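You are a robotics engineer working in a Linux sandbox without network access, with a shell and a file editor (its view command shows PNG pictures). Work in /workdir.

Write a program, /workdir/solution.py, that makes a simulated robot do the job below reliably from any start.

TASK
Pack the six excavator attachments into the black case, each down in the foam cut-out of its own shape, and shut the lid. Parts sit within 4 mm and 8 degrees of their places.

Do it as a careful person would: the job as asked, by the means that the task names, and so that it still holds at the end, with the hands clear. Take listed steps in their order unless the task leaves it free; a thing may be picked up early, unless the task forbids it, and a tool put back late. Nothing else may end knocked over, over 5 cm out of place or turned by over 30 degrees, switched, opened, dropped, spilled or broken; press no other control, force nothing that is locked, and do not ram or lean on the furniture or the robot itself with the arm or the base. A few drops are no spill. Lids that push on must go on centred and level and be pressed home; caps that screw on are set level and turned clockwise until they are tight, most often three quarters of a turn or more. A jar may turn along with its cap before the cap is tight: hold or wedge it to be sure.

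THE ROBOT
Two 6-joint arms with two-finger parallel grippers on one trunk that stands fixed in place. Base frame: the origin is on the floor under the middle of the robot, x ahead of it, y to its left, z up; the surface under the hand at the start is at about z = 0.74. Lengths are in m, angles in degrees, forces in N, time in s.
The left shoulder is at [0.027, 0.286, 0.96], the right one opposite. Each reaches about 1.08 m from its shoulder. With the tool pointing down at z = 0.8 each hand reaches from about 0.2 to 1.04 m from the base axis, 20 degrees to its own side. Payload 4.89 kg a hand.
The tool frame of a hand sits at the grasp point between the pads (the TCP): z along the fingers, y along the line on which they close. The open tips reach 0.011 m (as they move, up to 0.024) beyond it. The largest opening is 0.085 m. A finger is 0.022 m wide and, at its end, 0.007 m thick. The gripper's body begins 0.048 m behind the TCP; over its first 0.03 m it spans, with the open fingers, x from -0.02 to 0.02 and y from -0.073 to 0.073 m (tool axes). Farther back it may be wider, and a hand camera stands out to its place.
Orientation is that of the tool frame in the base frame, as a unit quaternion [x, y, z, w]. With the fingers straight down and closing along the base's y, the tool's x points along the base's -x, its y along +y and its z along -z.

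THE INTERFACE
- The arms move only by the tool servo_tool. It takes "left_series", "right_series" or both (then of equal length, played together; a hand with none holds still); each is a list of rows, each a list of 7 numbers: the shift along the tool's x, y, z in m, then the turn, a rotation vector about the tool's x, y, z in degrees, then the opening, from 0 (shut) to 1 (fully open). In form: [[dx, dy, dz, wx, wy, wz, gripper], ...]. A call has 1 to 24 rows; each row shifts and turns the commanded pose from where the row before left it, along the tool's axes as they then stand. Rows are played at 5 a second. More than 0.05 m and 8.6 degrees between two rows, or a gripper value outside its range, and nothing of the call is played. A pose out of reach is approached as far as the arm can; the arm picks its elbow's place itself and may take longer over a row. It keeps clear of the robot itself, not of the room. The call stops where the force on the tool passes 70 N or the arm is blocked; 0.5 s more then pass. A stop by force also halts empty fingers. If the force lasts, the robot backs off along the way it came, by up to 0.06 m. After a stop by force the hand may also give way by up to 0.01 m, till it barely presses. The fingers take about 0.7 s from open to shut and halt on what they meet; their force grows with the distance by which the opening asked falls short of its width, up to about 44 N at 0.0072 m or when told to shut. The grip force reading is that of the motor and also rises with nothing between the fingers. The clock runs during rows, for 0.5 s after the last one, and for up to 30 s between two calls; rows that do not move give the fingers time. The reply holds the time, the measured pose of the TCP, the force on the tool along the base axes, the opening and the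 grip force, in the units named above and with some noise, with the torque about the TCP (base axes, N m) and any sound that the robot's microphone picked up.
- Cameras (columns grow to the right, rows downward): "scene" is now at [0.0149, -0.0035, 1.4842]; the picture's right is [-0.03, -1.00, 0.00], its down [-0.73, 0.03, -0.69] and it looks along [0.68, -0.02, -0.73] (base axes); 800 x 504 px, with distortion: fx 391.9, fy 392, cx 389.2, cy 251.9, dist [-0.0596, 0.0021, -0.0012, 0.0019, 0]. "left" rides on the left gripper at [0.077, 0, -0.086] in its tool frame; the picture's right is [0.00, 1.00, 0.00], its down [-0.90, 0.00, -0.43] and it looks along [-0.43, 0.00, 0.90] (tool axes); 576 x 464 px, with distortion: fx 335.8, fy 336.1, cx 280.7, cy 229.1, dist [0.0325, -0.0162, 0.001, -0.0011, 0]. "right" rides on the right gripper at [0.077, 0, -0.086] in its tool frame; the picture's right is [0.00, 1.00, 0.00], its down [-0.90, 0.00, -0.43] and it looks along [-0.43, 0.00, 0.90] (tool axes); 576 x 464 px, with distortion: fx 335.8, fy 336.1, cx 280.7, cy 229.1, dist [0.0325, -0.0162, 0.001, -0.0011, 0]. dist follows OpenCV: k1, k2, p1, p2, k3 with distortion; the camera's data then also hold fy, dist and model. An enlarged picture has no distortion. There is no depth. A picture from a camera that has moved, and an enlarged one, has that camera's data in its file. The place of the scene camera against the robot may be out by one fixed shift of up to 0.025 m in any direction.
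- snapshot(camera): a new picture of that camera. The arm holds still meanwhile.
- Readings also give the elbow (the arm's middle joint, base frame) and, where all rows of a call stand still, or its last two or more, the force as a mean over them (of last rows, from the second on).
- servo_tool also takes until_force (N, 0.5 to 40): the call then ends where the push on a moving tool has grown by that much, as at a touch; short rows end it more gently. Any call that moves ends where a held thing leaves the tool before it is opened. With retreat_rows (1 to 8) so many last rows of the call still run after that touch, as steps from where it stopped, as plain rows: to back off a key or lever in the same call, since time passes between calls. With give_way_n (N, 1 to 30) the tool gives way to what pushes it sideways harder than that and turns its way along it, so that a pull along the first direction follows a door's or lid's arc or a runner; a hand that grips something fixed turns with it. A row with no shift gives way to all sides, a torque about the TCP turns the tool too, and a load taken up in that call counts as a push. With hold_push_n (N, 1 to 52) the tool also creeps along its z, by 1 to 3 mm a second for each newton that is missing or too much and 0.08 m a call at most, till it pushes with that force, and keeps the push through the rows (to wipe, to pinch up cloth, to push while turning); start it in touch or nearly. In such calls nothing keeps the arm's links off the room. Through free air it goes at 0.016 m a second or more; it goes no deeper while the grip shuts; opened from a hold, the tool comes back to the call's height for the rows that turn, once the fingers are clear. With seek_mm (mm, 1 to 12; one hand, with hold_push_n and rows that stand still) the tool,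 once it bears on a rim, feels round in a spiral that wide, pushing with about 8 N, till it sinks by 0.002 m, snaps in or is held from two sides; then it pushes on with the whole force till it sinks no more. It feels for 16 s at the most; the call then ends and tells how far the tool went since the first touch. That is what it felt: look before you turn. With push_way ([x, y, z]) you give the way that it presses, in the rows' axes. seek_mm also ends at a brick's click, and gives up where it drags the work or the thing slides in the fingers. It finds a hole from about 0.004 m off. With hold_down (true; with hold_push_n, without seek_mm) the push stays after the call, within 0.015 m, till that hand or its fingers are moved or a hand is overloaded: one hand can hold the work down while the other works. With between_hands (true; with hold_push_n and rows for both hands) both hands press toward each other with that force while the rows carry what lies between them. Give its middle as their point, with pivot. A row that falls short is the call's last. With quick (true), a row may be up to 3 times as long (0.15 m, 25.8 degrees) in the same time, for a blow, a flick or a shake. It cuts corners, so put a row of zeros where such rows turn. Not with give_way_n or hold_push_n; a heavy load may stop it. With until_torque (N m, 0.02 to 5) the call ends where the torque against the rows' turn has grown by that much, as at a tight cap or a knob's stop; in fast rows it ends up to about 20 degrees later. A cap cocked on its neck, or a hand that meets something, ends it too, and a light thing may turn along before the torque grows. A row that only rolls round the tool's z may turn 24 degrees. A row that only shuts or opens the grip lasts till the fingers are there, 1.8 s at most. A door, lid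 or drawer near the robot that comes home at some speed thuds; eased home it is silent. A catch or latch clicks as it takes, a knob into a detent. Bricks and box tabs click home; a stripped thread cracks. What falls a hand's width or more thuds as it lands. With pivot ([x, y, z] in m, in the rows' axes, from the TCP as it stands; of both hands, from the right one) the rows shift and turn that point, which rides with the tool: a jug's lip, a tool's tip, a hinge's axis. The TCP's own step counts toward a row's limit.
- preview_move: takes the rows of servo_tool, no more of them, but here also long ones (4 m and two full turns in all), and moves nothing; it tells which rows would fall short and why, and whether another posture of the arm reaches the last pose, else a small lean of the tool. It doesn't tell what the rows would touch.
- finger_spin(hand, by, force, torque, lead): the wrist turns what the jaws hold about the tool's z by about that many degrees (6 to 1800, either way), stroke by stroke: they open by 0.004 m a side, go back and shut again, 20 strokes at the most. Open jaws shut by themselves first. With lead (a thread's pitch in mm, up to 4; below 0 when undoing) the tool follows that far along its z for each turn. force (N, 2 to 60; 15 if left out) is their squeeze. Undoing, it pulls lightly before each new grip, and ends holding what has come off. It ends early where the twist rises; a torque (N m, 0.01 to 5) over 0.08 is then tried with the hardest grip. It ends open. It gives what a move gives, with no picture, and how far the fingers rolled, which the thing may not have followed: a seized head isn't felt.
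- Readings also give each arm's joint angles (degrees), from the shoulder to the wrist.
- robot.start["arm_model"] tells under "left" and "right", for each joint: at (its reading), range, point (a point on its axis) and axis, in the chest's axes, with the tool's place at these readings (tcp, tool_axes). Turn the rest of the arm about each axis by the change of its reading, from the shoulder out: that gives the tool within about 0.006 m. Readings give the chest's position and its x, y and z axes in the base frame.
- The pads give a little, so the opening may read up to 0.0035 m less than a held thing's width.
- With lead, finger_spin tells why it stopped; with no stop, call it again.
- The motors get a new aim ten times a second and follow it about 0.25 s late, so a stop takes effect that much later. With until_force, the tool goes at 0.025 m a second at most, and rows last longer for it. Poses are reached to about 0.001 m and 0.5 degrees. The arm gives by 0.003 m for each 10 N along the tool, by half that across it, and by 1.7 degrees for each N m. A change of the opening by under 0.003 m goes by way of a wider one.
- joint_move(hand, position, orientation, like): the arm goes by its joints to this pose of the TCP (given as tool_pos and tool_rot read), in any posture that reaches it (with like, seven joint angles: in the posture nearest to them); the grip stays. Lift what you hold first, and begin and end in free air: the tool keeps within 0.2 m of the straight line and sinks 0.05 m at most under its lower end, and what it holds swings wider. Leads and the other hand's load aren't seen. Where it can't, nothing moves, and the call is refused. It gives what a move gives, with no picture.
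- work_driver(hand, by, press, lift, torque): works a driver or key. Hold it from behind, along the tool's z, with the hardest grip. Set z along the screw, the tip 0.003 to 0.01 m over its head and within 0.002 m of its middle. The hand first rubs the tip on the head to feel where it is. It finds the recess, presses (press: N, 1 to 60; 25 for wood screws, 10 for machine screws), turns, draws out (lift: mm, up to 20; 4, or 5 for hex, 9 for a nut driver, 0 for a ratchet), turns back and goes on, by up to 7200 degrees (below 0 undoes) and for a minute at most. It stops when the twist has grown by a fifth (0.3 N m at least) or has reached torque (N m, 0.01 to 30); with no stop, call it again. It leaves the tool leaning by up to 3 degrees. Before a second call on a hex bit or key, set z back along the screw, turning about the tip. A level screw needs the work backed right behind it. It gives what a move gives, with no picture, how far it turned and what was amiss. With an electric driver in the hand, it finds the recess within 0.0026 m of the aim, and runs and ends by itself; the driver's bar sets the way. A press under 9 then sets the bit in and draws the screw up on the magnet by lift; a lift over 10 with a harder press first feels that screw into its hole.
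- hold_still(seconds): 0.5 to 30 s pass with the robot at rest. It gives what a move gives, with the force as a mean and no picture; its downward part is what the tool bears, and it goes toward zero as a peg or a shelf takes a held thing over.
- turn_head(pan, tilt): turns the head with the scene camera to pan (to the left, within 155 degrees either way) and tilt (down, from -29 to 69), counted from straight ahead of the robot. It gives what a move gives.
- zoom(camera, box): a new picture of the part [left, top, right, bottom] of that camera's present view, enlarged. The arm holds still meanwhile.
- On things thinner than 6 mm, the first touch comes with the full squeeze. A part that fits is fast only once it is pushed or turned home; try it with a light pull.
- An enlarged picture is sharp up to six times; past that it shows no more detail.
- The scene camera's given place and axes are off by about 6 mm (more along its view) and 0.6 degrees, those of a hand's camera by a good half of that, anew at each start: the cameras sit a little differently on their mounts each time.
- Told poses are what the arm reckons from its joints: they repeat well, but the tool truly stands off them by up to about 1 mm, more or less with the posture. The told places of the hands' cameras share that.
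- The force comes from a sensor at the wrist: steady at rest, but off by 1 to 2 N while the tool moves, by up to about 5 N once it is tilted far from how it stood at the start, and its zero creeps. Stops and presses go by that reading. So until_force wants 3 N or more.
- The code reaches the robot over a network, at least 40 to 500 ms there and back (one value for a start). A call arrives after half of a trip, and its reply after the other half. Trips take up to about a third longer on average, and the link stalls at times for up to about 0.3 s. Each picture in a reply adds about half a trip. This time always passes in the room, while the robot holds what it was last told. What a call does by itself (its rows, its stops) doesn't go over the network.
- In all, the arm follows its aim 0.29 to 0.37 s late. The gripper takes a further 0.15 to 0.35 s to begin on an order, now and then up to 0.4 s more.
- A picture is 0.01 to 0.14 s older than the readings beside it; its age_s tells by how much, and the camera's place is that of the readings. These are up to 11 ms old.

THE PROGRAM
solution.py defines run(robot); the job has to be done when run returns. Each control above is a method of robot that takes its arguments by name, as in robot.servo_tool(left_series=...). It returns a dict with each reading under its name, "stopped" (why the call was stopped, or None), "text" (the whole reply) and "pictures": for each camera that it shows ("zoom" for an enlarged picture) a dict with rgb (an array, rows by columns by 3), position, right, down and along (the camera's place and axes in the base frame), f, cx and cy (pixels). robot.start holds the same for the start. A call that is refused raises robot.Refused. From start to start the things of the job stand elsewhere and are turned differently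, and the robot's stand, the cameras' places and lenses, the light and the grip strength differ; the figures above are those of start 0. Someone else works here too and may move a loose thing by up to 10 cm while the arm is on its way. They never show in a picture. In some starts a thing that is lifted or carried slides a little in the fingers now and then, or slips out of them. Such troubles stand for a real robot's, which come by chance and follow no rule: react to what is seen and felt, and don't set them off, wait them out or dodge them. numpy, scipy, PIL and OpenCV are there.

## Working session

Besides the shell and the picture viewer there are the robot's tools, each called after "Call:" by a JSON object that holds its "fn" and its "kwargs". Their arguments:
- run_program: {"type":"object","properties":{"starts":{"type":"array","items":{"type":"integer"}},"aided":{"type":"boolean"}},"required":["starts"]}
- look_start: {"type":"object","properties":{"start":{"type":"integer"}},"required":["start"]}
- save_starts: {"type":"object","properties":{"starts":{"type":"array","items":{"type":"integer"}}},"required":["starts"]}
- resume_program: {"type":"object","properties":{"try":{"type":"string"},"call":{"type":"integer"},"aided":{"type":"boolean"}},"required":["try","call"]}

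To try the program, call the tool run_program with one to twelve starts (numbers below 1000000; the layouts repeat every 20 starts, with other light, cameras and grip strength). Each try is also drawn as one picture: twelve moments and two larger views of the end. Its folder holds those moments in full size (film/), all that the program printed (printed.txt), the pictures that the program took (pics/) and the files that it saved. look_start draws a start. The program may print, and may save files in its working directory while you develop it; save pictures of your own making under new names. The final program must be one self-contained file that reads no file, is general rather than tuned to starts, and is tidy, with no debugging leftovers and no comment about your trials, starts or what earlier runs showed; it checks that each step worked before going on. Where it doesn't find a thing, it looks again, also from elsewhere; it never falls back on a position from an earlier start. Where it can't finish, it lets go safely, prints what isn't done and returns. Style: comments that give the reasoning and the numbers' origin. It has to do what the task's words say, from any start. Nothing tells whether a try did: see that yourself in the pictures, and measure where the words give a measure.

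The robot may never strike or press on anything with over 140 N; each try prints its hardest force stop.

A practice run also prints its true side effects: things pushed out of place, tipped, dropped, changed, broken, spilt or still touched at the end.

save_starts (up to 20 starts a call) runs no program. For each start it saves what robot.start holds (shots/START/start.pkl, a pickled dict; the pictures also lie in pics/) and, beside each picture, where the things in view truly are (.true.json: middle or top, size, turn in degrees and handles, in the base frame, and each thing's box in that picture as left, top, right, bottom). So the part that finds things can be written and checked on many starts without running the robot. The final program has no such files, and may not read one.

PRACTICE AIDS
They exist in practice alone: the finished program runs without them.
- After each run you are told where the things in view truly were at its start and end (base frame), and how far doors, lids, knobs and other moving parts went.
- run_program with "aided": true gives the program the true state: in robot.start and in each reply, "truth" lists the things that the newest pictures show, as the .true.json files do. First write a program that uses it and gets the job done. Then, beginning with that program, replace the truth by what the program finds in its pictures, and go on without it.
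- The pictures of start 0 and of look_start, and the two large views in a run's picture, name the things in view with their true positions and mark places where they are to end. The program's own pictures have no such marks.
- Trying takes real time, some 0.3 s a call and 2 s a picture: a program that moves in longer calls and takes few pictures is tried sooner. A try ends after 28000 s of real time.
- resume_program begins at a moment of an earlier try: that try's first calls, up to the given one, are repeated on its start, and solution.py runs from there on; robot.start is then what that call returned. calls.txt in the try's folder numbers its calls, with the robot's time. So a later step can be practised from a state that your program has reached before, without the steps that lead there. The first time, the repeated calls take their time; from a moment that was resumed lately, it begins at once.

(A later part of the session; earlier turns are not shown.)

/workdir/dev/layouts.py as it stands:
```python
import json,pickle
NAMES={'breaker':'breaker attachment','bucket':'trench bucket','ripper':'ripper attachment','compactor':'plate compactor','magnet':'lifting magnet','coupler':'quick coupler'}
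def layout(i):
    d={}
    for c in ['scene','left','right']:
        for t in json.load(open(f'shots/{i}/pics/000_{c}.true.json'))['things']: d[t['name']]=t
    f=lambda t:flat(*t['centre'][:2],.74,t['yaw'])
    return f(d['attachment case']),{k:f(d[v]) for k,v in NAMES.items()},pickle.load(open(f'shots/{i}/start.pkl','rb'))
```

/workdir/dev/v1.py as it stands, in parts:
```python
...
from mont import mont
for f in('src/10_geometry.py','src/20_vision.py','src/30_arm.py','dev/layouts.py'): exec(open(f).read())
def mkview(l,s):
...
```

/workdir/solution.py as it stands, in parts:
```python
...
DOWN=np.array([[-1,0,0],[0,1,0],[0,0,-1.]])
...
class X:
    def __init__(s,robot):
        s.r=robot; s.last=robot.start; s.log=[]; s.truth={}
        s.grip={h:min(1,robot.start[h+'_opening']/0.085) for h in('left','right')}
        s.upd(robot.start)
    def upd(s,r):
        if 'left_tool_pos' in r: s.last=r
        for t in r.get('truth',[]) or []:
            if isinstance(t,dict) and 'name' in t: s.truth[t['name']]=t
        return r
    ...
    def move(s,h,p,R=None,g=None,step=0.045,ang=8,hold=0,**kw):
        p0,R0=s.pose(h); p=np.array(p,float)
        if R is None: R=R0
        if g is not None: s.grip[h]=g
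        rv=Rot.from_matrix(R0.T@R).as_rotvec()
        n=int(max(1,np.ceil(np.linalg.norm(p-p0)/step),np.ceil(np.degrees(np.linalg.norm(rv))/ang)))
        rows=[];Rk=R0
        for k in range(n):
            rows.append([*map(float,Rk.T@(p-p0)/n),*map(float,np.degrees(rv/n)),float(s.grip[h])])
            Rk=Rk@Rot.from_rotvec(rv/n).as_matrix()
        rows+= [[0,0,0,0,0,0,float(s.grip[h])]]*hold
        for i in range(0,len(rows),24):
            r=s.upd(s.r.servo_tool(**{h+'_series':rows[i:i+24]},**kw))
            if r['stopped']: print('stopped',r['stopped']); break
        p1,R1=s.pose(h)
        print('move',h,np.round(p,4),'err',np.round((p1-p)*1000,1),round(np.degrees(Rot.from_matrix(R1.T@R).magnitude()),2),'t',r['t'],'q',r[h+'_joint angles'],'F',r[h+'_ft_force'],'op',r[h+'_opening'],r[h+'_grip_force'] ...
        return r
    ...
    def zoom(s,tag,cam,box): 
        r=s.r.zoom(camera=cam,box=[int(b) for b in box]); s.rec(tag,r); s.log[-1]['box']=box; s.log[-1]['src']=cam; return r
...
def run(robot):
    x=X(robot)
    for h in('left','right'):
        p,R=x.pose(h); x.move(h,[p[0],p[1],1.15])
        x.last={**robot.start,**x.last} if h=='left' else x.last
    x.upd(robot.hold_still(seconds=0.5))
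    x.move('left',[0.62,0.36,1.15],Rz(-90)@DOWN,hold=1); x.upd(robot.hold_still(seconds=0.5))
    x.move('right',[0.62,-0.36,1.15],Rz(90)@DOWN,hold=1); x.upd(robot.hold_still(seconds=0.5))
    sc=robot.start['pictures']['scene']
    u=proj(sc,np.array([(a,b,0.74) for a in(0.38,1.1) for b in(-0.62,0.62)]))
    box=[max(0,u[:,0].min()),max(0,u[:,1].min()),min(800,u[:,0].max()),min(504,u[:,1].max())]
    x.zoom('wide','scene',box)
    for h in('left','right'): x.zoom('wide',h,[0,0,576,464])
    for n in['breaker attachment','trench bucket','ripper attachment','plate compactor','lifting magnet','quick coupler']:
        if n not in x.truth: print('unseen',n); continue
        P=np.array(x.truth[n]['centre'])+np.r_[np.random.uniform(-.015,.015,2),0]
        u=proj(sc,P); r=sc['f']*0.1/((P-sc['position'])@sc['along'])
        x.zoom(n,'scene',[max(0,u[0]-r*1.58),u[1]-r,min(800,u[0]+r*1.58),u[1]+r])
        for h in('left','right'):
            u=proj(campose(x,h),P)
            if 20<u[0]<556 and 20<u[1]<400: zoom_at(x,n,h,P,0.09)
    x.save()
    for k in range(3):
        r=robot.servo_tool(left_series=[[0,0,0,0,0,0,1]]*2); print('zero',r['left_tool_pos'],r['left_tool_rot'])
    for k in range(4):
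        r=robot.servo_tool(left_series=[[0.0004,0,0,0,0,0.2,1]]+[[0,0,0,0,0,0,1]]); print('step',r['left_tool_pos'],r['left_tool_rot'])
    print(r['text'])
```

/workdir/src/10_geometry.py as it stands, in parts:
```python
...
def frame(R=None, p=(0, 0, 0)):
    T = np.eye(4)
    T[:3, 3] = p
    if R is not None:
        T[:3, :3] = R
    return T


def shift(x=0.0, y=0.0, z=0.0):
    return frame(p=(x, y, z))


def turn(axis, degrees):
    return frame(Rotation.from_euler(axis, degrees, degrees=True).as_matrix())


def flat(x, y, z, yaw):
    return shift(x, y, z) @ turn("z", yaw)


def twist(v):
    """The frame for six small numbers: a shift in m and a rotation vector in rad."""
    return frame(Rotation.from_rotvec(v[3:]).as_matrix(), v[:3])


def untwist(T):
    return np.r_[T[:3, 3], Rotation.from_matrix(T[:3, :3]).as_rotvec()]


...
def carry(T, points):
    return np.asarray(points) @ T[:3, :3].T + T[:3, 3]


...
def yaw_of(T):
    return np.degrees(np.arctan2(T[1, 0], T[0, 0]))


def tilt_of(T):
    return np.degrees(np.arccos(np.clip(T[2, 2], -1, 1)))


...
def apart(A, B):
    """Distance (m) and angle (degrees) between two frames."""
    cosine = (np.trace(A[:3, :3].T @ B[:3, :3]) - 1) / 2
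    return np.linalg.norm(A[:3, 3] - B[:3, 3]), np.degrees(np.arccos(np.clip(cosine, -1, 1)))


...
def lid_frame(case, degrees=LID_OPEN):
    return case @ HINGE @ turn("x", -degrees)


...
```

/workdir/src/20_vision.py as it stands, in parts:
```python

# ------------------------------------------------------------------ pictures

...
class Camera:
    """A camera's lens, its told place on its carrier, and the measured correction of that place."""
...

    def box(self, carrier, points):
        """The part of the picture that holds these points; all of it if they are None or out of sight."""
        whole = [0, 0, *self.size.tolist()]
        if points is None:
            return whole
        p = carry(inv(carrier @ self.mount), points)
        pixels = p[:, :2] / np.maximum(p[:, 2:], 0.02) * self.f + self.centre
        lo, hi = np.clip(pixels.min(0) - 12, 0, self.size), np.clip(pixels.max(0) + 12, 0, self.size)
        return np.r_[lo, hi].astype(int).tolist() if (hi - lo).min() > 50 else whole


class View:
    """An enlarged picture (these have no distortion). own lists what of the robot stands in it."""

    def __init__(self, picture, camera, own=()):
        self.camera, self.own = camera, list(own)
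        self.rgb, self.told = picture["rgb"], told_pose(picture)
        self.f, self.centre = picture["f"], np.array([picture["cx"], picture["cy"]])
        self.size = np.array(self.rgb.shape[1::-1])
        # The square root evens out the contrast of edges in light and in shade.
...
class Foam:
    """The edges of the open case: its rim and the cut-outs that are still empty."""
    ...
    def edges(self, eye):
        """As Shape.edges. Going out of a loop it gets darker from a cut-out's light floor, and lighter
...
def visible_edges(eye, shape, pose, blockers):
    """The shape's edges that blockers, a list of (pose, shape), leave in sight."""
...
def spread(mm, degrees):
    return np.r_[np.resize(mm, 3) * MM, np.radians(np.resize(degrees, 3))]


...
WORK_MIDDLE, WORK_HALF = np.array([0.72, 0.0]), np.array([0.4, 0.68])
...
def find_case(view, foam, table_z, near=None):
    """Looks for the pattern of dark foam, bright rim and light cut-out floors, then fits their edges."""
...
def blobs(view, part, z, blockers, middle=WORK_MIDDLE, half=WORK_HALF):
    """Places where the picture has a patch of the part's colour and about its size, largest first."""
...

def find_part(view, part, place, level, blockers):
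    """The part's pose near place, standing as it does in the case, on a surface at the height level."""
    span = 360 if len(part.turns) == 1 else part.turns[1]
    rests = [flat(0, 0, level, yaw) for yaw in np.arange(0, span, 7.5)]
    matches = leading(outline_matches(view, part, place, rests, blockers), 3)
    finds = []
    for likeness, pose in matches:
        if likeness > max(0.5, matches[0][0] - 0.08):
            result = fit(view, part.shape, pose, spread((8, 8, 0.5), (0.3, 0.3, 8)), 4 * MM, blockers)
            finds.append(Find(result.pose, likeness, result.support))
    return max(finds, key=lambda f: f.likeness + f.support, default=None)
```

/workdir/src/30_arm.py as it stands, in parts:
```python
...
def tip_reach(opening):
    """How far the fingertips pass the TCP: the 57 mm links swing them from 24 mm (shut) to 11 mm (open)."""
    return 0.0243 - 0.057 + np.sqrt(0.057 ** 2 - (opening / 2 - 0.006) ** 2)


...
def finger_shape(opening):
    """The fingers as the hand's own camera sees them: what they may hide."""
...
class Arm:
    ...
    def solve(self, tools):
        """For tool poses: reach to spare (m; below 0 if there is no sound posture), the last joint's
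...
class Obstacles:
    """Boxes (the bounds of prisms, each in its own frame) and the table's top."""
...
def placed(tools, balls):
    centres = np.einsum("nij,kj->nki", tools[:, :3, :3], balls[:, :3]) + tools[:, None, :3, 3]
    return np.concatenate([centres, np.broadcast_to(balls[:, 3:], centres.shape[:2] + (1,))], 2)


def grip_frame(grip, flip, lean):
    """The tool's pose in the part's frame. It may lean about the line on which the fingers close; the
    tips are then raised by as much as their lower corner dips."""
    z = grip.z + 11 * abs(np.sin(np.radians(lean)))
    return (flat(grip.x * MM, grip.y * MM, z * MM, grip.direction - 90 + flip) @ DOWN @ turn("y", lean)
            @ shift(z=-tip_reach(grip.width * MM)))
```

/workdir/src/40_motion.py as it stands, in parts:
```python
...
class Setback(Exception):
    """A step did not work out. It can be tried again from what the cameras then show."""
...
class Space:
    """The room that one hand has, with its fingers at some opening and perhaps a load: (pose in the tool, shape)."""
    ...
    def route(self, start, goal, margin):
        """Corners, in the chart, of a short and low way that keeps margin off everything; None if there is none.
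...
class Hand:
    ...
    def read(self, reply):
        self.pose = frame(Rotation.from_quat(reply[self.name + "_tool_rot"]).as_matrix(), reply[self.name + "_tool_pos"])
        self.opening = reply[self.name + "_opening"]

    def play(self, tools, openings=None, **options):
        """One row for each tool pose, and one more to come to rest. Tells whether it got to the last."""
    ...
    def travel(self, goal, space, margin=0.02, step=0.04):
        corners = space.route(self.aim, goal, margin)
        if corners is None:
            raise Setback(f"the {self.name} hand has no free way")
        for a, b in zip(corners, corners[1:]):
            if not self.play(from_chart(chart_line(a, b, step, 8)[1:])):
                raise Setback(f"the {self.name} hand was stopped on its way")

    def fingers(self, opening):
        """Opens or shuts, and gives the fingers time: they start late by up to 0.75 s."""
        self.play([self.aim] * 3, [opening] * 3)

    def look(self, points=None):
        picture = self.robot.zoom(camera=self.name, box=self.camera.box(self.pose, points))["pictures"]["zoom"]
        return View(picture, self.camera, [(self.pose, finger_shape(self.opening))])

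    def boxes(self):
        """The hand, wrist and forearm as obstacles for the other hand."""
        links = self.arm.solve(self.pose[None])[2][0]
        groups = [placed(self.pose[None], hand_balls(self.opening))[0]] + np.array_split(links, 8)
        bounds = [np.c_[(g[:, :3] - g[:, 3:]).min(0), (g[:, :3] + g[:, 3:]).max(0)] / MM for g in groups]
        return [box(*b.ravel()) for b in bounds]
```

```bash
cd /workdir && python3 - <<'E'
p='/workdir/src/20_vision.py'
s=open(p).read()
a=s.index("    def box(self, carrier, points):"); b=s.index("class View:")
s=s[:a]+'''    def pixels(self, carrier, points):
        p = carry(inv(carrier @ self.mount), points)
        return p[:, :2] / np.maximum(p[:, 2:], 0.02) * self.f + self.centre

    def box(self, carrier, points):
        """The part of the picture that holds these points; all of it if they are None or out of sight."""
        if points is not None:
            pixels = self.pixels(carrier, points)
            lo, hi = np.clip(pixels.min(0) - 12, 0, self.size), np.clip(pixels.max(0) + 12, 0, self.size)
            if (hi - lo).min() > 50:
                return np.r_[lo, hi].astype(int).tolist()
        return [0, 0, *self.size.tolist()]


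'''+s[b:]
s=s.replace('''    span = 360 if len(part.turns) == 1 else part.turns[1]
    rests = [flat(0, 0, level, yaw) for yaw in np.arange(0, span, 7.5)]
''','''    yaws = [0] if len(part.turns) > 2 else np.arange(0, 360 / len(part.turns), 7.5)
    rests = [flat(0, 0, level, yaw) for yaw in yaws]
''')
s+='''

def lid_angle(view, case, angles):
    """The lid's angle, searched around the given ones, and its support."""
    only_hinge = spread(0.7, (3, 0.1, 0.1))
    best = max((fit(view, LID, lid_frame(case, angle), only_hinge, 5 * MM, [(case, BASE)]) for angle in angles),
               key=lambda f: f.support)
    lid = inv(case) @ best.pose
    return np.degrees(np.arctan2(lid[1, 2], lid[2, 2])), best.support


def calibrate(sightings, table_z):
    """Corrects the hand cameras' places from (view, the case's pose as it found it); gives the case's pose.
    Seen with the hand turned various ways, the case stays put only if the correction is right."""
    cameras = list(dict.fromkeys(view.camera for view, _ in sightings))
    seen = [inv(view.pose) @ pose for view, pose in sightings]
    middle = np.mean([pose[:3, 3] for _, pose in sightings], 0)
    # Upright views cannot tell the table's height from a camera's, so the given height stands
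    # unless they differ from it by more than the camera can be off.
    guess = flat(*middle[:2], table_z if abs(middle[2] - table_z) < 0.01 else middle[2], yaw_of(sightings[0][1]))

    def misfit(x):
        case, fixes = guess @ twist(x[:6]), x[6:].reshape(-1, 6)
        errors = [untwist(inv(case) @ view.told @ twist(fixes[cameras.index(view.camera)]) @ pose)
                  for (view, _), pose in zip(sightings, seen)]
        return np.r_[x[:6] / spread((50, 50, 0.3), (0.03, 0.03, 10)), (fixes / spread(3, 0.4)).ravel(),
                     (np.array(errors) / spread(0.5, 0.12)).ravel()]
    x = least_squares(misfit, np.zeros(6 + 6 * len(cameras)), loss="soft_l1", f_scale=2, x_scale=0.003).x
    for camera, fix in zip(cameras, x[6:].reshape(-1, 6)):
        camera.fix = twist(fix)
    return guess @ twist(x[:6])
'''
open(p,'w').write(s)
E
cat > src/00_head.py <<'E'
"""Packs six excavator attachments into their foam cut-outs and shuts the case."""
E
cat > src/50_job.py <<'E'


# ------------------------------------------------------------------ the job

HIGH = 0.41  # over the table: the hands are then 13 cm above the open lid
STAND_OFF = 0.075  # from a grip back to where the hand looks at the part; the tips are over the tallest part
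REACH_IN, LET_GO = 14 * MM, 6 * MM  # how much wider than a part the fingers go round it and leave it
FINGER_BONUS = 6 * MM  # the fingers are placed to 1 mm and may come that much nearer than the rest of the hand
LEAST_ROOM = 7 * MM
LEANS = (0, 5, -5, 10, -10, 15, -15, 20, -20, 25, -25, 30, -30)
# Places from which a hand looks over its half of the table: x, y to its own side, height, lean to the middle.
LOOKOUTS = [(0.66, 0.34, HIGH, 0), (0.66, 0.17, HIGH, 10), (0.8, 0.33, 0.34, 12), (0.48, 0.2, HIGH, 0),
            (0.55, 0.48, HIGH, 0)]

# A way to move a part: the tool's poses at both ends, and the part's pose in the tool.
Move = namedtuple("Move", "cost hand grip pick place held")


def lid_sweep(case, start, edge, lean, swivel, flip):
    """Tool poses and openings that take the lid down with its edge loose between the fingers. One finger
    pushes it until its own weight takes over, at about 70 degrees; then it rests on the other's pad.
    The tool ends leaning outwards, so that this pad is a ramp that lets the edge down as it draws away."""
    if edge == 0:  # the front, where the lip lets the tip stay outside the case to the very end
        origin, last, last_depth = shift(y=LID_FRONT * MM), 0.0, -1 * MM
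        rests = np.array([(0, 0), (LIP[2] - LID_FRONT, LIP[4])]) * MM
    else:  # a side, where the tip has to leave the gap when that is 10 mm
        origin, last, last_depth = flat(edge * RIM_OUTSIDE[0] * MM, -0.17, 0, edge * 90), 3.5, 5 * MM
        rests = np.zeros((1, 2))
    tools, openings = [], []
    for angle in np.r_[np.arange(start, last + 12, -2.5), np.linspace(last + 10, last, 11)]:
        slope = np.radians((90 - lean) * np.clip((55 - angle) / (55 - last), 0, 1))
        along, across = np.array([np.cos(slope), -np.sin(slope)]), np.array([np.sin(slope), np.cos(slope)])
        under = (rests @ across).min() - 4 * MM * np.clip((angle - 75) / 15, 0, 1)
        opening = min(FULL_OPENING, LID_THICK * MM * across[1] - under + 7 * MM)
        tips = along * np.interp(angle, (last, last + 20), (last_depth, 14 * MM)) + across * (under + opening / 2)
        aside = turn("z", edge * swivel * np.sin(np.radians(min(angle, 90))) ** 2)
        tools.append(lid_frame(case, angle) @ origin @ aside @ frame(np.c_[(-1, 0, 0), (0, *across), (0, *along)], (0, *tips))
                     @ turn("z", flip) @ shift(z=-tip_reach(opening)))
        openings.append(opening)
    outwards = shift(*(case @ origin)[:3, 1] * -1.5 * MM)
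    for _ in range(12):
        tools.append(outwards @ tools[-1])
        openings.append(openings[-1])
    return np.array(tools), np.array(openings)


class Job:
    def __init__(self, robot):
        self.robot = robot
        self.hands = [Hand(robot, name) for name in HANDS]
        self.head = Camera("scene", robot.start["pictures"]["scene"])
        self.table_z, self.case, self.lid = TABLE_Z, None, LID_OPEN
        self.where = {}  # each part's pose, as last seen
        self.packed = set()
        self.spots = []  # where parts have lain: known to be on the table

    # -------------------------------------------------------------- what stands where

    def things(self, but=None):
        """(pose, shape) of the lid and of the parts."""
        return [(lid_frame(self.case, self.lid), LID)] + [
            (self.where[p.name], p.shape) for p in PARTS if p.name in self.where and p is not but]

    def obstacles(self, hand, but=None, lid=True):
        other = [(np.eye(4), h.boxes()) for h in self.hands if h is not hand and h.pose[1, 3] * h.side < 0.6]
        if self.case is None:  # then anything up to the lid's height may be anywhere
            return Obstacles(self.table_z + 0.27, other)
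        return Obstacles(self.table_z, other + [(self.case, BASE_BOXES)]
                         + [(lid_frame(self.case, self.lid), LID_BOXES)] * lid
                         + [(pose, shape.prisms) for pose, shape in self.things(but)[1:]])

    def space(self, hand, but=None, load=None):
        return Space(hand.arm, self.obstacles(hand, but), hand.opening, load)

    def foam(self):
        return Foam(name for name in CUT_OUTS if name not in self.packed)

    def rest(self, hand):
        """Takes a hand up and out to its own side."""
        pose = flat(0.42, 0.56 * hand.side, self.table_z + HIGH, -45 * hand.side) @ DOWN
        if apart(hand.pose, pose)[0] > 0.01:
            hand.travel(pose, self.space(hand), 0.03, 0.048)

    def make_way(self, hand):
        for other in self.hands:
            if other is not hand:
                self.rest(other)

    # -------------------------------------------------------------- looking

    def head_view(self, middle=WORK_MIDDLE, half=WORK_HALF - 0.06):
        corners = [(*(middle + half * np.array(s)), self.table_z + z)
                   for s in itertools.product((1, -1), repeat=2) for z in (0, 0.05)]
        picture = self.robot.zoom(camera="scene", box=self.head.box(np.eye(4), corners))["pictures"]["zoom"]
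        return View(picture, self.head)

    def views(self):
        """Pictures of the table from one place after another, for as long as they are asked for."""
        yield self.head_view()
        for x, y, height, lean in LOOKOUTS:
            for hand in self.hands:
                pose = flat(x, y * hand.side, self.table_z + height, -90 * hand.side) @ DOWN @ turn("y", -lean)
                if y < 0.3 or self.case is not None:
                    self.make_way(hand)
                space = self.space(hand)
                if space.room(pose)[0] > 0.025:
                    hand.travel(pose, space, 0.03, 0.048)
                    yield hand.look()

    def case_in(self, view, near=None):
        result = find_case(view, self.foam(), self.table_z, near)
        return result.pose if result.support > 0.55 and result.seen > 200 else None

    def case_lookouts(self, hand):
        """Tool poses from which the hand's camera sees the foam, each with the share of it in sight."""
        foam, space, found = self.foam(), self.space(hand), []
        for yaw, lean, distance in itertools.product(range(-150, 151, 30), (0, 15, -15), (0.29, 0.36)):
            tool = turn("z", yaw) @ DOWN @ turn("y", lean)
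            camera = tool @ hand.camera.mount
            # The foam goes a little above the picture's middle, clear of the fingers.
            tool[:3, 3] = carry(self.case, (0, 0, FOAM * MM)) - carry(camera, (0, -0.12 * distance, distance))
            if space.room(tool)[0] > 0.045:
                eye = (tool @ hand.camera.mount)[:3, 3]
                points = visible_edges(eye, foam, self.case, [self.things()[0], (tool, finger_shape(hand.opening))])[0]
                pixels = hand.camera.pixels(tool, carry(self.case, points))
                shown = ((pixels > 0) & (pixels < hand.camera.size)).all(1).sum()
                found.append((shown / len(foam.edges(carry(inv(self.case), eye))[0]) - 0.3 * distance, yaw, tool))
        return found

    def case_view(self, hand):
        return hand.look(carry(self.case, BASE.corners * (1.15, 1.2, 1)))

    def survey(self):
        """Finds the case, measures it and the cameras' places, and notes the parts that were in sight."""
        for hand in self.hands:
            hand.move(shift(z=max(0.0, self.table_z + HIGH - hand.pose[2, 3])) @ hand.aim)
        views, cases = [], []
        for view in self.views():
            views.append(view)
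            cases.append(self.case_in(view))
            if len(views) >= 3 and any(case is not None for case in cases):
                break
        else:
            raise Setback("the open case was not found")
        rough = [case for case in cases if case is not None][-1]
        self.case = flat(*rough[:2, 3], self.table_z, yaw_of(rough))
        sightings = []
        for hand in self.hands:
            self.make_way(hand)
            best = {yaw: (share, yaw, tool) for share, yaw, tool in sorted(self.case_lookouts(hand), key=lambda c: c[0])}

            def merit(three):  # all of the foam in sight, and the hand turned as many ways as can be
                return min(c[0] for c in three) - abs(np.mean([np.exp(1j * np.radians(c[1])) for c in three]))
            chosen = max(itertools.combinations(best.values(), min(3, len(best))), key=merit) if best else ()
            for _, _, tool in sorted(chosen, key=lambda c: c[1] * hand.side):
                hand.travel(tool, self.space(hand), 0.04, 0.048)
                view = self.case_view(hand)
                case = self.case_in(view, self.case)
                if case is not None:
                    sightings.append((view, fit(view, self.foam(), case, spread(5, 2), 2 * MM, self.things()).pose))
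        if len(sightings) < 3:
            raise Setback("the case could not be measured")
        self.case = calibrate(sightings, self.table_z)
        self.table_z = self.case[2, 3]
        if cases[0] is not None:
            self.head.fix = inv(views[0].told) @ self.case @ inv(cases[0]) @ views[0].pose
        for part in PARTS:
            finds = [find for find in (self.sight(view, part) for view in views) if find]
            if finds:
                self.where[part.name] = max(finds, key=lambda f: f.likeness + f.support).pose

    def sight(self, view, part, middle=WORK_MIDDLE, half=WORK_HALF):
        """The part as this picture shows it, or None."""
        lid = self.things()[:1]
        blockers = lid + [(self.case, BASE)] * (part.colour == "grey")
        finds = []
        for place in blobs(view, part, self.table_z + 0.025, blockers, middle, half)[:4]:
            in_case = (np.abs(carry(inv(self.case), (*place, 0))[:2]) < np.array(RIM_OUTSIDE) * MM).all()
            finds.append(find_part(view, part, place, self.table_z + in_case * FOAM * MM, blockers))
        finds = [f for f in finds if f and f.likeness > 0.65 and f.support > 0.5]
        return max(finds, key=lambda f: f.likeness + f.support, default=None)

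    def search(self):
        """Looks from place after place until it is known where every part is."""
        for view in self.views():
            for part in PARTS:
                find = part.name not in self.where and self.sight(view, part)
                if find:
                    self.where[part.name] = find.pose
            if len(self.where) == len(PARTS):
                return

    # -------------------------------------------------------------- one part

    def choose(self, part, goals):
        """The best way to take the part from where it is to one of the goals, or None."""
        pose, moves = self.where[part.name], []
        for hand, grip in itertools.product(self.hands, part.grips):
            obstacles = self.obstacles(None, part)
            ways = list(itertools.product((0, 180), LEANS))
            grips = np.array([grip_frame(grip, *way) for way in ways])

            def best_end(poses, opening, away):
                space = Space(hand.arm, obstacles, grip.width * MM + opening)
                tools = np.array([p @ turn("z", t) @ grips for p in poses for t in part.turns])
                room = np.minimum(space.room(tools, FINGER_BONUS), space.room(away(tools), FINGER_BONUS))
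                room = room.reshape(tools.shape[:2])
                roll = np.abs(hand.arm.solve(tools.reshape(-1, 4, 4))[1]).reshape(room.shape)
                cost = np.where(room < LEAST_ROOM, np.inf, np.maximum(0, 14 - room / MM) + roll / 100)
                best = cost.argmin(0), np.arange(len(ways))
                return tools[best], cost[best]
            picks, pick_costs = best_end([pose], REACH_IN, lambda T: T @ shift(z=-STAND_OFF))
            places, place_costs = best_end(goals, LET_GO, lambda T: shift(z=0.05) @ T)
            for (_, lean), G, pick, place, cost in zip(ways, grips, picks, places, pick_costs + place_costs):
                distance, angle = apart(pick @ shift(z=-STAND_OFF), hand.pose)
                # Upright grips from the hand's own side are preferred, and one that it already stands over.
                cost += grip.penalty + abs(lean) / 8 - 5 * hand.side * pick[1, 3] - 2 * (distance < 0.03 and angle < 12)
                moves.append(Move(cost, hand, grip, pick, place, inv(G)))
        best = min(moves, key=lambda move: move.cost)
        return best if np.isfinite(best.cost) else None

    def take(self, part, goals):
        """Grips the part. It may have been moved meanwhile, so it is found anew from just above."""
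        seen_from = None
        for _ in range(6):
            move = self.choose(part, goals)
            if move is None:
                return None
            hand, above = move.hand, move.pick @ shift(z=-STAND_OFF)
            distance, angle = apart(hand.pose, above)
            ready = seen_from is hand and distance < 0.03 and angle < 15
            self.make_way(hand)
            if abs(hand.asked - move.grip.width * MM - REACH_IN) > 1 * MM:
                hand.fingers(move.grip.width * MM + REACH_IN)
            hand.travel(above, self.space(hand))
            if ready:
                break
            view, seen_from = hand.look(), hand
            near = self.where.pop(part.name)[:2, 3]
            for other in PARTS:
                find = other.name not in self.packed and self.sight(view, other, near, 0.2)
                if find and (other is part or find.likeness > 0.75):
                    self.where[other.name] = find.pose
            if part.name not in self.where:
                raise Setback(f"the {part.name} is not where it was")
        else:
            raise Setback(f"the {part.name} keeps changing its place")
        pose = self.where[part.name]
        if hand.move(move.pick, until_force=6):
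            result = fit(hand.look(), part.shape, pose, spread((3, 3, 0.7), (0.5, 0.5, 3)), 3 * MM, self.things(part))
            if result.support > 0.5 and apart(result.pose, pose)[0] < 4 * MM:
                hand.fingers(0.0)
                # The pads give by up to 3.5 mm.
                if -5 * MM < hand.opening - move.grip.width * MM < 2.5 * MM:
                    self.spots.append(pose[:2, 3])
                    return move
                hand.fingers(move.grip.width * MM + REACH_IN)
        hand.move(above)
        raise Setback(f"the {part.name} could not be gripped")

    def hold_in(self, view, hand, part, held):
        """The part's pose in the tool. It can slide between the pads and swing about the line through them."""
        pads = hand.pose @ shift(z=tip_reach(hand.opening) - 6 * MM)

        def trial(change):
            guess = pads @ change @ inv(pads) @ hand.pose @ held
            return fit(view, part.shape, guess, spread((3, 0.7, 2), (0.7, 4, 1.5)), 3 * MM, self.things(part), pads)
        best = trial(np.eye(4))
        if best.support < 0.6:
            changes = [shift(x * MM, 0, z * MM) @ turn("y", swing)
                       for x, z, swing in itertools.product((-6, 0, 6), (0, 5), (-16, -8, 0, 8, 16))]
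            best = max(map(trial, changes), key=lambda f: f.support)
        if best.support < 0.45:
            raise Setback(f"the {part.name} does not sit in the fingers as it was taken")
        return inv(hand.pose) @ best.pose

    def bring(self, part, move, held, goal):
        """Carries the part to just over the goal, no higher than the things around it ask for."""
        hand = move.hand
        space = self.space(hand, part, (held, part.shape))
        tools = np.array([shift(z=lift) @ goal @ inv(held) for lift in np.arange(0.026, 0.08, 0.004)])
        room = space.room(tools)
        hand.travel(tools[np.argmax(np.minimum(room, 0.014))], space, 0.014, 0.03)

    def insert(self, part, move):
        """Lowers the held part into its cut-out. Part and foam are measured in one picture, so that
        the errors of the arm and of the camera's place drop out."""
        hand, held = move.hand, move.held
        seat = inv(self.case) @ move.place @ held
        hand.move(shift(z=0.02) @ hand.aim, 0.01)
        self.bring(part, move, held, self.case @ seat)
        over = (FOAM - FLOOR + 5) * MM
        for attempt in range(8):
            view = hand.look()
            held = self.hold_in(view, hand, part, held)
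            blockers = self.things(part) + [(hand.pose @ held, part.shape)]
            result = fit(view, self.foam(), self.case, spread((1, 1, 0.5), (0.1, 0.1, 0.3)), 3 * MM, blockers)
            if result.support < 0.45:
                raise Setback("the case is not where it was")
            goal = result.pose @ seat
            tool = goal @ inv(held)
            distance, angle = apart(hand.pose, shift(z=over) @ tool)
            hand.move(shift(z=over) @ tool, 0.01)
            if distance > 4 * MM or angle > 3:
                continue
            # Rows of 1.5 mm keep the push small: the arm stops 0.3 s late.
            hand.move(shift(z=-1.5 * MM) @ tool, 1.5 * MM, until_force=5)
            if (hand.pose @ held)[2, 3] - goal[2, 3] < 3 * MM:
                self.where[part.name] = goal
                return
            hand.move(shift(z=over) @ tool, 0.01)
        raise Setback(f"the {part.name} does not go into its cut-out")

    def release(self, hand, part):
        hand.fingers(hand.opening + 2 * MM + LET_GO)
        hand.move(shift(z=0.04) @ hand.aim, 0.015)

    def seated(self, view, part):
        """Whether the picture shows the part down in its cut-out, well within the 4 mm and 8 degrees asked for."""
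        pose = self.where[part.name]
        result = fit(view, part.shape, pose, spread(1.5, (2, 2, 3)), 3 * MM, self.things(part) + [(self.case, BASE)])
        distance, angle = apart(result.pose, pose)
        return result.support > 0.5 and distance < 3 * MM and angle < 5

    def pack(self, part):
        move = self.take(part, [self.case @ part.seat])
        if move is None:
            raise Setback(f"no hand has room to take the {part.name} to its place")
        try:
            self.insert(part, move)
        except Setback:
            self.where.pop(part.name)
            raise
        finally:
            self.release(move.hand, part)
        if not self.seated(move.hand.look(), part):
            self.where.pop(part.name)
            raise Setback(f"the {part.name} is not down in its cut-out")
        self.packed.add(part.name)

    def pack_all(self):
        tries = dict.fromkeys(CUT_OUTS, 0)
        while len(self.packed) < len(PARTS) and sum(tries.values()) < 12:
            part = min((p for p in PARTS if p.name not in self.packed), key=lambda p: tries[p.name])
            tries[part.name] += 1
            try:
                if len(self.where) < len(PARTS):
                    self.search()
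                if part.name in self.where:
                    self.pack(part)
            except Setback as setback:
                print("Setback:", setback)

    # -------------------------------------------------------------- the lid

    def lid_sweeps(self):
        """The sweeps that an arm can make, best first."""
        found = []
        kinds = [(0, lean, 0) for lean in (35, 42, 31)] + list(itertools.product((1, -1), (45, 55, 38), (55, 40)))
        obstacles = self.obstacles(None, lid=False)
        for (rank, kind), hand, flip in itertools.product(enumerate(kinds), self.hands, (0, 180)):
            tools, openings = lid_sweep(self.case, self.lid, *kind, flip)
            path = np.r_[[tools[0] @ shift(z=-0.05)], tools]
            spare, roll, _ = hand.arm.solve(path)
            room = Space(hand.arm, obstacles, openings[-1]).room(path, 12 * MM).min()
            if room > 9 * MM and spare.min() > 0.01:
                found.append((rank + np.abs(roll).max() / 180 - 5 * hand.side * tools[:, 1, 3].mean(), hand, tools, openings))
        return [sweep[1:] for sweep in sorted(found, key=lambda sweep: sweep[0])]

    def shut_lid(self):
        hand, tools, openings = self.lid_sweeps()[0]
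        self.make_way(hand)
        hand.fingers(openings[0])
        hand.travel(tools[0] @ shift(z=-0.05), self.space(hand))
        if not (hand.move(tools[0], until_force=6) and hand.play(tools[1:], openings[1:], until_force=20)):
            print("the lid sweep was stopped")
        hand.move(hand.aim @ shift(z=-0.05))
        self.lid = 0.0
        self.rest(hand)
        self.lid, support = lid_angle(self.head_view(self.case[:2, 3], 0.22), self.case, np.arange(0, 105, 3))
        print("lid", self.lid, support)


def run(robot):
    job = Job(robot)
    job.survey()
    job.pack_all()
    if len(job.packed) == len(PARTS):
        job.shut_lid()
E
python3 - <<'E'
p='/workdir/src/50_job.py'
s=open(p).read()
s=s.replace('''        other = [(np.eye(4), h.boxes()) for h in self.hands if h is not hand and h.pose[1, 3] * h.side < 0.6]
''','''        """What hand has to keep off. With None for hand, the other arm is left out: it will make way."""
        other = [(np.eye(4), h.boxes()) for h in self.hands if hand not in (h, None)]
''')
open(p,'w').write(s)
E
cat > dev/debug.py <<'E'


# ================================================================== development harness
import pickle as _pk, time as _tm, traceback as _tb
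_NAMES={'breaker':'breaker attachment','bucket':'trench bucket','ripper':'ripper attachment','compactor':'plate compactor','magnet':'lifting magnet','coupler':'quick coupler'}
_LOG=[]; _TXT=[]; _TRUTH={}; _T=[0.0]; _VIEWS=[]; _N=[0]
def _say(*a): _TXT.append(f"[{_N[0]:3d} {_T[0]:6.1f}] "+' '.join(str(x) for x in a))
def _p(T): return f"({T[0,3]*1000:.1f} {T[1,3]*1000:.1f} {T[2,3]*1000:.1f} yaw {yaw_of(T):.1f} tilt {min(tilt_of(T),180-tilt_of(T)):.1f})"
def _d(T): v=untwist(T); return '['+' '.join(f"{a:.1f}" for a in np.r_[v[:3]*1000,np.degrees(v[3:])])+']'
class _Robot:
    def __init__(s,r): s.r=r; s.start=r.start; s.Refused=r.Refused
    def __getattr__(s,n):
        f=getattr(s.r,n)
        def g(**k):
            r=f(**k); _N[0]+=1; _T[0]=r.get('t',_T[0])
            for t in r.get('truth') or []:
                if isinstance(t,dict): _TRUTH[t['name']]=t
            if n=='servo_tool':
                h='left' if 'left_series' in k else 'right'
                extra={a:b for a,b in r.items() if 'sound' in a or 'heard' in a}
                _say('   servo',h,len(k[h+'_series']),'uf',k.get('until_force'),'pos',r[h+'_tool_pos'],'F',r[h+'_ft_force'],'op',r[h+'_opening'],r[h+'_grip_force'],r['stopped'] or '',extra or '')
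                _LOG.append(('servo',_N[0],k,r['text']))
            return r
        return g
_vi=View.__init__
def _view_init(self,picture,camera,own=()):
    _vi(self,picture,camera,own); self.id=len(_VIEWS); self.fits=[]
    _VIEWS.append(dict(call=_N[0],pic={k:v for k,v in picture.items() if k!='rgb'},png=cv2.imencode('.png',picture['rgb'])[1],cam=camera.name,fix=camera.fix,
        tool=own[0][0] if own else None,opening=_JOB[0].hands[HANDS.index(camera.name)].opening if own else None,truth=dict(_TRUTH),fits=self.fits,
        case=_JOB[0].case,where=dict(_JOB[0].where),packed=set(_JOB[0].packed)))
    _say('view',self.id,camera.name)
View.__init__=_view_init
_fit=fit
def fit(view,shape,guess,*a,**k):
    r=_fit(view,shape,guess,*a,**k)
    name=next((p.name for p in PARTS if p.shape is shape),'lid' if shape is LID else 'foam')
    view.fits.append((name,guess,r.pose,r.support,r.seen))
    import sys; who=sys._getframe(1).f_code.co_name
    if who not in('<listcomp>','<genexpr>','find_part'): _say('  fit',who,name,f"sup {r.support:.2f} n {r.seen}",_p(r.pose),'moved',_d(inv(guess)@r.pose))
    return r
def _truth(name):
    t=_TRUTH.get(_NAMES.get(name,name)); return t and (t['centre'],t.get('yaw'),t.get('tilt'),t.get('now'))
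def _wrap(cls,name,after):
    f=getattr(cls,name)
    def g(self,*a,**k):
        r=f(self,*a,**k); after(self,r,*a); return r
    setattr(cls,name,g)
_wrap(Job,'survey',lambda s,r:_say('SURVEY case',_p(s.case),_truth('attachment case'),[_d(c.fix) for c in(s.hands[0].camera,s.hands[1].camera,s.head)],{k:_p(v) for k,v in s.where.items()}))
_wrap(Job,'sight',lambda s,r,v,p,*a:r and _say('  sight',v.id,p.name,_p(r.pose),f"{r.likeness:.2f}/{r.support:.2f}",_truth(p.name)))
_wrap(Job,'choose',lambda s,r,p,*a:_say('CHOOSE',p.name,r and (r.hand.name,p.grips.index(r.grip) if r.grip in p.grips else r.grip,round(r.cost,1),_p(r.pick),_p(r.place))))
_wrap(Job,'hold_in',lambda s,r,v,h,p,held:_say('  hold change',_d(r@inv(held))))
_wrap(Job,'insert',lambda s,r,p,m:_say('INSERTED',p.name,'tool z',round(m.hand.pose[2,3]*1000,1),'nominal',round(m.place[2,3]*1000,1)))
_wrap(Job,'seated',lambda s,r,v,p:_say('SEATED',p.name,r,_truth(p.name),'goal',_p(s.case@p.seat)))
_JOB=[None]; _ji=Job.__init__
def _job_init(self,robot): _JOB[0]=self; _ji(self,robot)
Job.__init__=_job_init
_print=print
def print(*a): _say('PRINT',*a); _print(f"[{_N[0]}]",*a)
_run=run
def run(robot):
    t=_tm.time()
    try: _run(_Robot(robot))
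    except Exception: _say(_tb.format_exc()); _print(_tb.format_exc()[-900:])
    open('trace.txt','w').write('\n'.join(_TXT)); _pk.dump(dict(views=_VIEWS,log=_LOG),open('views.pkl','wb'))
    _print('real',round(_tm.time()-t),'cpu',round(_tm.process_time()))
E
cat > dev/build.sh <<'E'
#!/bin/bash
cd /workdir
if [ "$1" = final ]; then cat src/*.py > solution.py; else cat src/*.py dev/debug.py $1 > solution.py; fi
python3 -m py_compile solution.py && wc -l solution.py
E
chmod +x dev/build.sh; dev/build.sh
cat > dev/t4.py <<'E'
import glob,time
for f in sorted(glob.glob('src/*.py'))+['dev/layouts.py']: exec(open(f).read())
class R: pass
for i in range(20):
    case,P,s=layout(i); r=R(); r.start=s; j=Job(r); j.case=case; j.where=dict(P)
    for h in j.hands: h.pose=h.aim=flat(0.42,0.56*h.side,.74+HIGH,-45*h.side)@DOWN
    out=[]; t0=time.time()
    for part in PARTS:
        m=j.choose(part,[case@part.seat])
        if m is None: out.append(part.name[:4]+':NONE'); continue
        h=m.hand; h.opening=m.grip.width*MM+REACH_IN
        a=j.space(h).route(h.aim,m.pick@shift(z=-STAND_OFF),0.02)
        h.opening=m.grip.width*MM; sp=j.space(h,part,(m.held,part.shape))
        tools=np.array([shift(z=l)@m.place for l in np.arange(0.026,0.08,0.004)]); g=tools[np.argmax(np.minimum(sp.room(tools),0.014))]
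        b=sp.route(shift(z=.02)@m.pick,g,0.014)
        j.where[part.name]=m.place@m.held; j.packed.add(part.name); h.opening+=LET_GO
        c=j.space(h).route(shift(z=.04)@m.place,h.aim,0.03)
        out.append(f"{part.name[:4]}:{h.name[0]}{part.grips.index(m.grip)} l{180-tilt_of(m.pick):.0f} c{m.cost:.0f} "+'/'.join('X' if q is None else str(len(q)) for q in(a,b,c))+(f" z{(b[:,2].max()-m.pick[2,3])*1000:.0f}" if b is not None else ''))
    sw=j.lid_sweeps()
    print(i,' | '.join(out),'lid',len(sw),sw and (sw[0][0].name,len(sw[0][1])),round(time.time()-t0,1),flush=True)
E
python3 dev/t4.py
```

```text
1367 solution.py
0 comp:r0 l0 c-0 2/3/2 z72 | brea:l0 l5 c4 2/5/3 z50 | buck:r0 l0 c3 X/X/2 | ripp:r0 l0 c5 2/X/X | coup:r0 l0 c6 2/X/X | magn:l0 l30 c4 2/5/3 z92 lid 0 [] 81.7
1 comp:r0 l0 c-1 2/4/2 z57 | brea:l1 l5 c8 2/X/X | buck:r1 l5 c3 2/4/3 z72 | ripp:r0 l0 c4 X/X/2 | coup:r0 l25 c12 2/4/3 z296 | magn:r0 l0 c0 3/5/2 z92 lid 0 [] 69.4
2 comp:r0 l5 c0 2/5/3 z50 | brea:l0 l10 c6 X/X/2 | buck:r0 l30 c6 2/6/4 z57 | ripp:r1 l0 c5 2/5/3 z86 | coup:l0 l0 c3 X/X/2 | magn:l0 l0 c-1 2/3/2 z72 lid 0 [] 61.7
3 comp:r0 l0 c0 2/4/2 z50 | brea:l0 l0 c3 2/4/3 z50 | buck:r0 l0 c3 2/3/2 z51 | ripp:r0 l0 c3 2/4/2 z86 | coup:l0 l0 c1 2/3/2 z96 | magn:l0 l0 c-1 2/3/2 z92 lid 6 ('left', 59) 6.2
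4 comp:r0 l0 c0 2/4/2 z50 | brea:l0 l0 c4 X/X/3 | buck:r0 l0 c2 X/X/2 | ripp:r0 l0 c4 2/3/2 z50 | coup:r2 l15 c14 4/X/X | magn:r0 l0 c1 2/4/2 z92 lid 3 ('right', 59) 85.1
5 comp:r0 l0 c-0 2/4/2 z50 | brea:l0 l0 c3 2/3/2 z70 | buck:r0 l5 c4 2/X/X | ripp:r0 l0 c3 2/4/3 z50 | coup:l0 l0 c1 2/4/2 z50 | magn:r0 l0 c0 2/3/2 z72 lid 0 [] 22.3
6 comp:r0 l0 c-1 2/3/2 z60 | brea:l0 l0 c5 2/X/X | buck:r0 l0 c2 2/4/2 z51 | ripp:r0 l0 c3 X/X/3 | coup:l0 l0 c2 X/3/X z50 | magn:l0 l0 c-1 2/4/2 z82 lid 0 [] 66.9
7 comp:r0 l5 c1 2/4/3 z50 | brea:l0 l5 c5 2/4/2 z72 | buck:r1 l10 c10 X/6/X z57 | ripp:NONE | coup:l0 l0 c2 X/X/2 | magn:l0 l0 c-1 2/3/2 z72 lid 2 ('right', 59) 53.1
8 comp:r0 l5 c1 2/4/3 z50 | brea:l0 l0 c4 X/X/2 | buck:r0 l15 c5 2/6/3 z50 | ripp:NONE | coup:l0 l0 c2 X/X/2 | magn:l0 l0 c-2 2/3/2 z72 lid 3 ('left', 59) 57.3
9 comp:r0 l0 c0 2/4/2 z50 | brea:l0 l0 c3 2/5/2 z70 | buck:r1 l0 c4 2/3/2 z60 | ripp:r0 l0 c5 X/X/3 | coup:l0 l0 c1 2/4/2 z76 | magn:l0 l0 c-2 2/4/2 z82 lid 0 [] 25.7
Still running in the background as job /tmp/bash_jobs.1000/b8e2ca59dd0c (pid 1970).
```

```bash
cd /workdir && kill -- -1970; cat > dev/t5.py <<'E'
import glob,time
for f in sorted(glob.glob('src/*.py'))+['dev/layouts.py']: exec(open(f).read())
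class R: pass
case,P,s=layout(6); r=R(); r.start=s; j=Job(r); j.case=case
for h in j.hands: print(h.arm.solve(np.array([flat(.6,.3*h.side,1,y)@DOWN for y in(-90,0,90)]))[1], vars(h.arm))
for i in (6,1,0):
  case,P,s=layout(i); j.case=case; ob=j.obstacles(None,lid=False)
  for kind in [(0,35,0),(1,45,55),(-1,45,55)]:
    for h in j.hands:
      for flip in(0,180):
        T,o=lid_sweep(case,100,*kind,flip); sp,ro,l=h.arm.solve(T); S=Space(h.arm,ob,o[-1]); g=ob.room(placed(T,S.balls),.06)
        print(i,kind,h.name,flip,'spare',sp.min().round(3),np.flatnonzero(sp<0.01)[[0,-1]] if (sp<0.01).any() else '','roll',ro.min().round(),ro.max().round(),'fing',(g[:,:20].min()*1000).round(1),np.unravel_index(g[:,:20].argmin(),g[:,:20].shape),'body',(g[:,20:].min()*1000).round(1),np.unravel_index(g[:,20:].argmin(),g[:,20:].shape),'links',(ob.room(l).min()*1000).round())
E
python3 dev/t5.py | sed 's/np.int64//g'
```

```text
[-91.51058873  -1.51058873  88.48941127] {'shoulder': array([0.06  , 0.4198, 0.9599]), 'upper': np.float64(0.42499445732738306), 'fore': np.float64(0.3919815627673891), 'offset': np.float64(-0.13399368000000003), 'wrist': np.float64(0.10000004999999997), 'tool': np.float64(0.24203845000000002)}
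[-88.52596011   1.47403989  91.47403989] {'shoulder': array([ 0.06  , -0.4202,  0.9599]), 'upper': np.float64(0.42500777121109967), 'fore': np.float64(0.39203941614109417), 'offset': np.float64(0.13405119), 'wrist': np.float64(0.09997344000000004), 'tool': np.float64(0.241999)}
6 (0, 35, 0) left 0 spare -0.117 [0 7] roll -66.0 -53.0 fing 1.5 ((46), (4)) body 38.0 ((46), (15)) links 30.0
6 (0, 35, 0) left 180 spare -0.117 [0 7] roll 114.0 127.0 fing 1.5 ((46), (0)) body 38.0 ((46), (4)) links 30.0
6 (0, 35, 0) right 0 spare -0.026 [0 1] roll -110.0 -102.0 fing 1.5 ((46), (4)) body 38.0 ((46), (15)) links 30.0
6 (0, 35, 0) right 180 spare -0.026 [0 1] roll 70.0 78.0 fing 1.5 ((46), (0)) body 38.0 ((46), (4)) links 30.0
6 (1, 45, 55) left 0 spare -1.0 [ 0 56] roll 41.0 56.0 fing 1.8 ((44), (5)) body -66.5 ((0), (36)) links -46.0
6 (1, 45, 55) left 180 spare -1.0 [ 0 56] roll -139.0 -124.0 fing 1.8 ((44), (3)) body -66.5 ((0), (36)) links -46.0
6 (1, 45, 55) right 0 spare -1.0 [ 0 24] roll 20.0 79.0 fing 1.8 ((44), (5)) body -66.5 ((0), (36)) links -56.0
6 (1, 45, 55) right 180 spare -1.0 [ 0 24] roll -160.0 -101.0 fing 1.8 ((44), (3)) body -66.5 ((0), (36)) links -56.0
6 (-1, 45, 55) left 0 spare -1.0 [ 0 56] roll -178.0 177.0 fing 1.8 ((44), (7)) body -66.5 ((0), (36)) links -78.0
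6 (-1, 45, 55) left 180 spare -1.0 [ 0 35] roll -99.0 9.0 fing 1.8 ((44), (1)) body -66.5 ((0), (36)) links -78.0
6 (-1, 45, 55) right 0 spare -1.0 [ 0 39] roll 121.0 133.0 fing 1.8 ((44), (7)) body -66.5 ((0), (36)) links -46.0
6 (-1, 45, 55) right 180 spare -1.0 [ 0 39] roll -59.0 -47.0 fing 1.8 ((44), (1)) body -66.5 ((0), (36)) links -46.0
1 (0, 35, 0) left 0 spare -1.0 [ 7 58] roll 95.0 101.0 fing 1.5 ((46), (4)) body 38.0 ((46), (15)) links 30.0
1 (0, 35, 0) left 180 spare -1.0 [ 7 58] roll -85.0 -79.0 fing 1.5 ((46), (0)) body 38.0 ((46), (4)) links 30.0
1 (0, 35, 0) right 0 spare -1.0 [13 58] roll 50.0 71.0 fing 1.5 ((46), (4)) body 38.0 ((46), (15)) links 30.0
1 (0, 35, 0) right 180 spare -1.0 [13 58] roll -130.0 -109.0 fing 1.5 ((46), (0)) body 38.0 ((46), (4)) links 30.0
1 (1, 45, 55) left 0 spare -1.0 [ 0 56] roll -170.0 179.0 fing 1.8 ((44), (5)) body -66.5 ((0), (36)) links -46.0
1 (1, 45, 55) left 180 spare -1.0 [ 0 56] roll -18.0 116.0 fing 1.8 ((44), (3)) body -66.5 ((0), (36)) links -46.0
1 (1, 45, 55) right 0 spare -1.0 [ 0 56] roll -38.0 124.0 fing 1.8 ((44), (5)) body -66.5 ((0), (36)) links -46.0
1 (1, 45, 55) right 180 spare -1.0 [ 0 56] roll -175.0 179.0 fing 1.8 ((44), (3)) body -66.5 ((0), (36)) links -46.0
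1 (-1, 45, 55) left 0 spare -1.0 [ 0 56] roll -175.0 162.0 fing 1.8 ((44), (7)) body -66.5 ((0), (36)) links -46.0
1 (-1, 45, 55) left 180 spare -1.0 [ 0 56] roll -146.0 59.0 fing 1.8 ((44), (1)) body -66.5 ((0), (36)) links -46.0
1 (-1, 45, 55) right 0 spare -1.0 [ 0 33] roll -84.0 -7.0 fing 1.8 ((44), (7)) body -66.5 ((0), (36)) links -75.0
1 (-1, 45, 55) right 180 spare -1.0 [ 0 56] roll 96.0 173.0 fing 1.8 ((44), (1)) body -66.5 ((0), (36)) links -75.0
0 (0, 35, 0) left 0 spare -0.139 [ 9 58] roll 10.0 43.0 fing 1.5 ((46), (4)) body 38.0 ((46), (15)) links 30.0
0 (0, 35, 0) left 180 spare -0.139 [ 9 58] roll -170.0 -137.0 fing 1.5 ((46), (0)) body 38.0 ((46), (5)) links 30.0
0 (0, 35, 0) right 0 spare -0.056 [0 6] roll -30.0 4.0 fing 1.5 ((46), (4)) body 38.0 ((46), (15)) links 30.0
0 (0, 35, 0) right 180 spare -1.0 [ 0 58] roll -180.0 180.0 fing 1.5 ((46), (0)) body 38.0 ((46), (5)) links 30.0
0 (1, 45, 55) left 0 spare -1.0 [ 0 56] roll -15.0 102.0 fing 1.8 ((44), (5)) body -66.5 ((0), (36)) links -46.0
0 (1, 45, 55) left 180 spare -1.0 [ 0 56] roll -179.0 179.0 fing 1.8 ((44), (3)) body -66.5 ((0), (36)) links -46.0
0 (1, 45, 55) right 0 spare -1.0 [ 0 56] roll 10.0 81.0 fing 1.8 ((44), (5)) body -66.5 ((0), (36)) links -46.0
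0 (1, 45, 55) right 180 spare -1.0 [ 0 56] roll -170.0 -99.0 fing 1.8 ((44), (3)) body -66.5 ((0), (36)) links -46.0
0 (-1, 45, 55) left 0 spare -1.0 [ 0 22] roll -59.0 -16.0 fing 1.8 ((44), (7)) body -66.5 ((0), (36)) links -111.0
0 (-1, 45, 55) left 180 spare -1.0 [ 0 22] roll 121.0 164.0 fing 1.8 ((44), (1)) body -66.5 ((0), (36)) links -111.0
0 (-1, 45, 55) right 0 spare -1.0 [ 0 28] roll -104.0 35.0 fing 1.8 ((44), (7)) body -66.5 ((0), (36)) links -117.0
0 (-1, 45, 55) right 180 spare -1.0 [ 0 28] roll -179.0 176.0 fing 1.8 ((44), (1)) body -66.5 ((0), (36)) links -117.0
```

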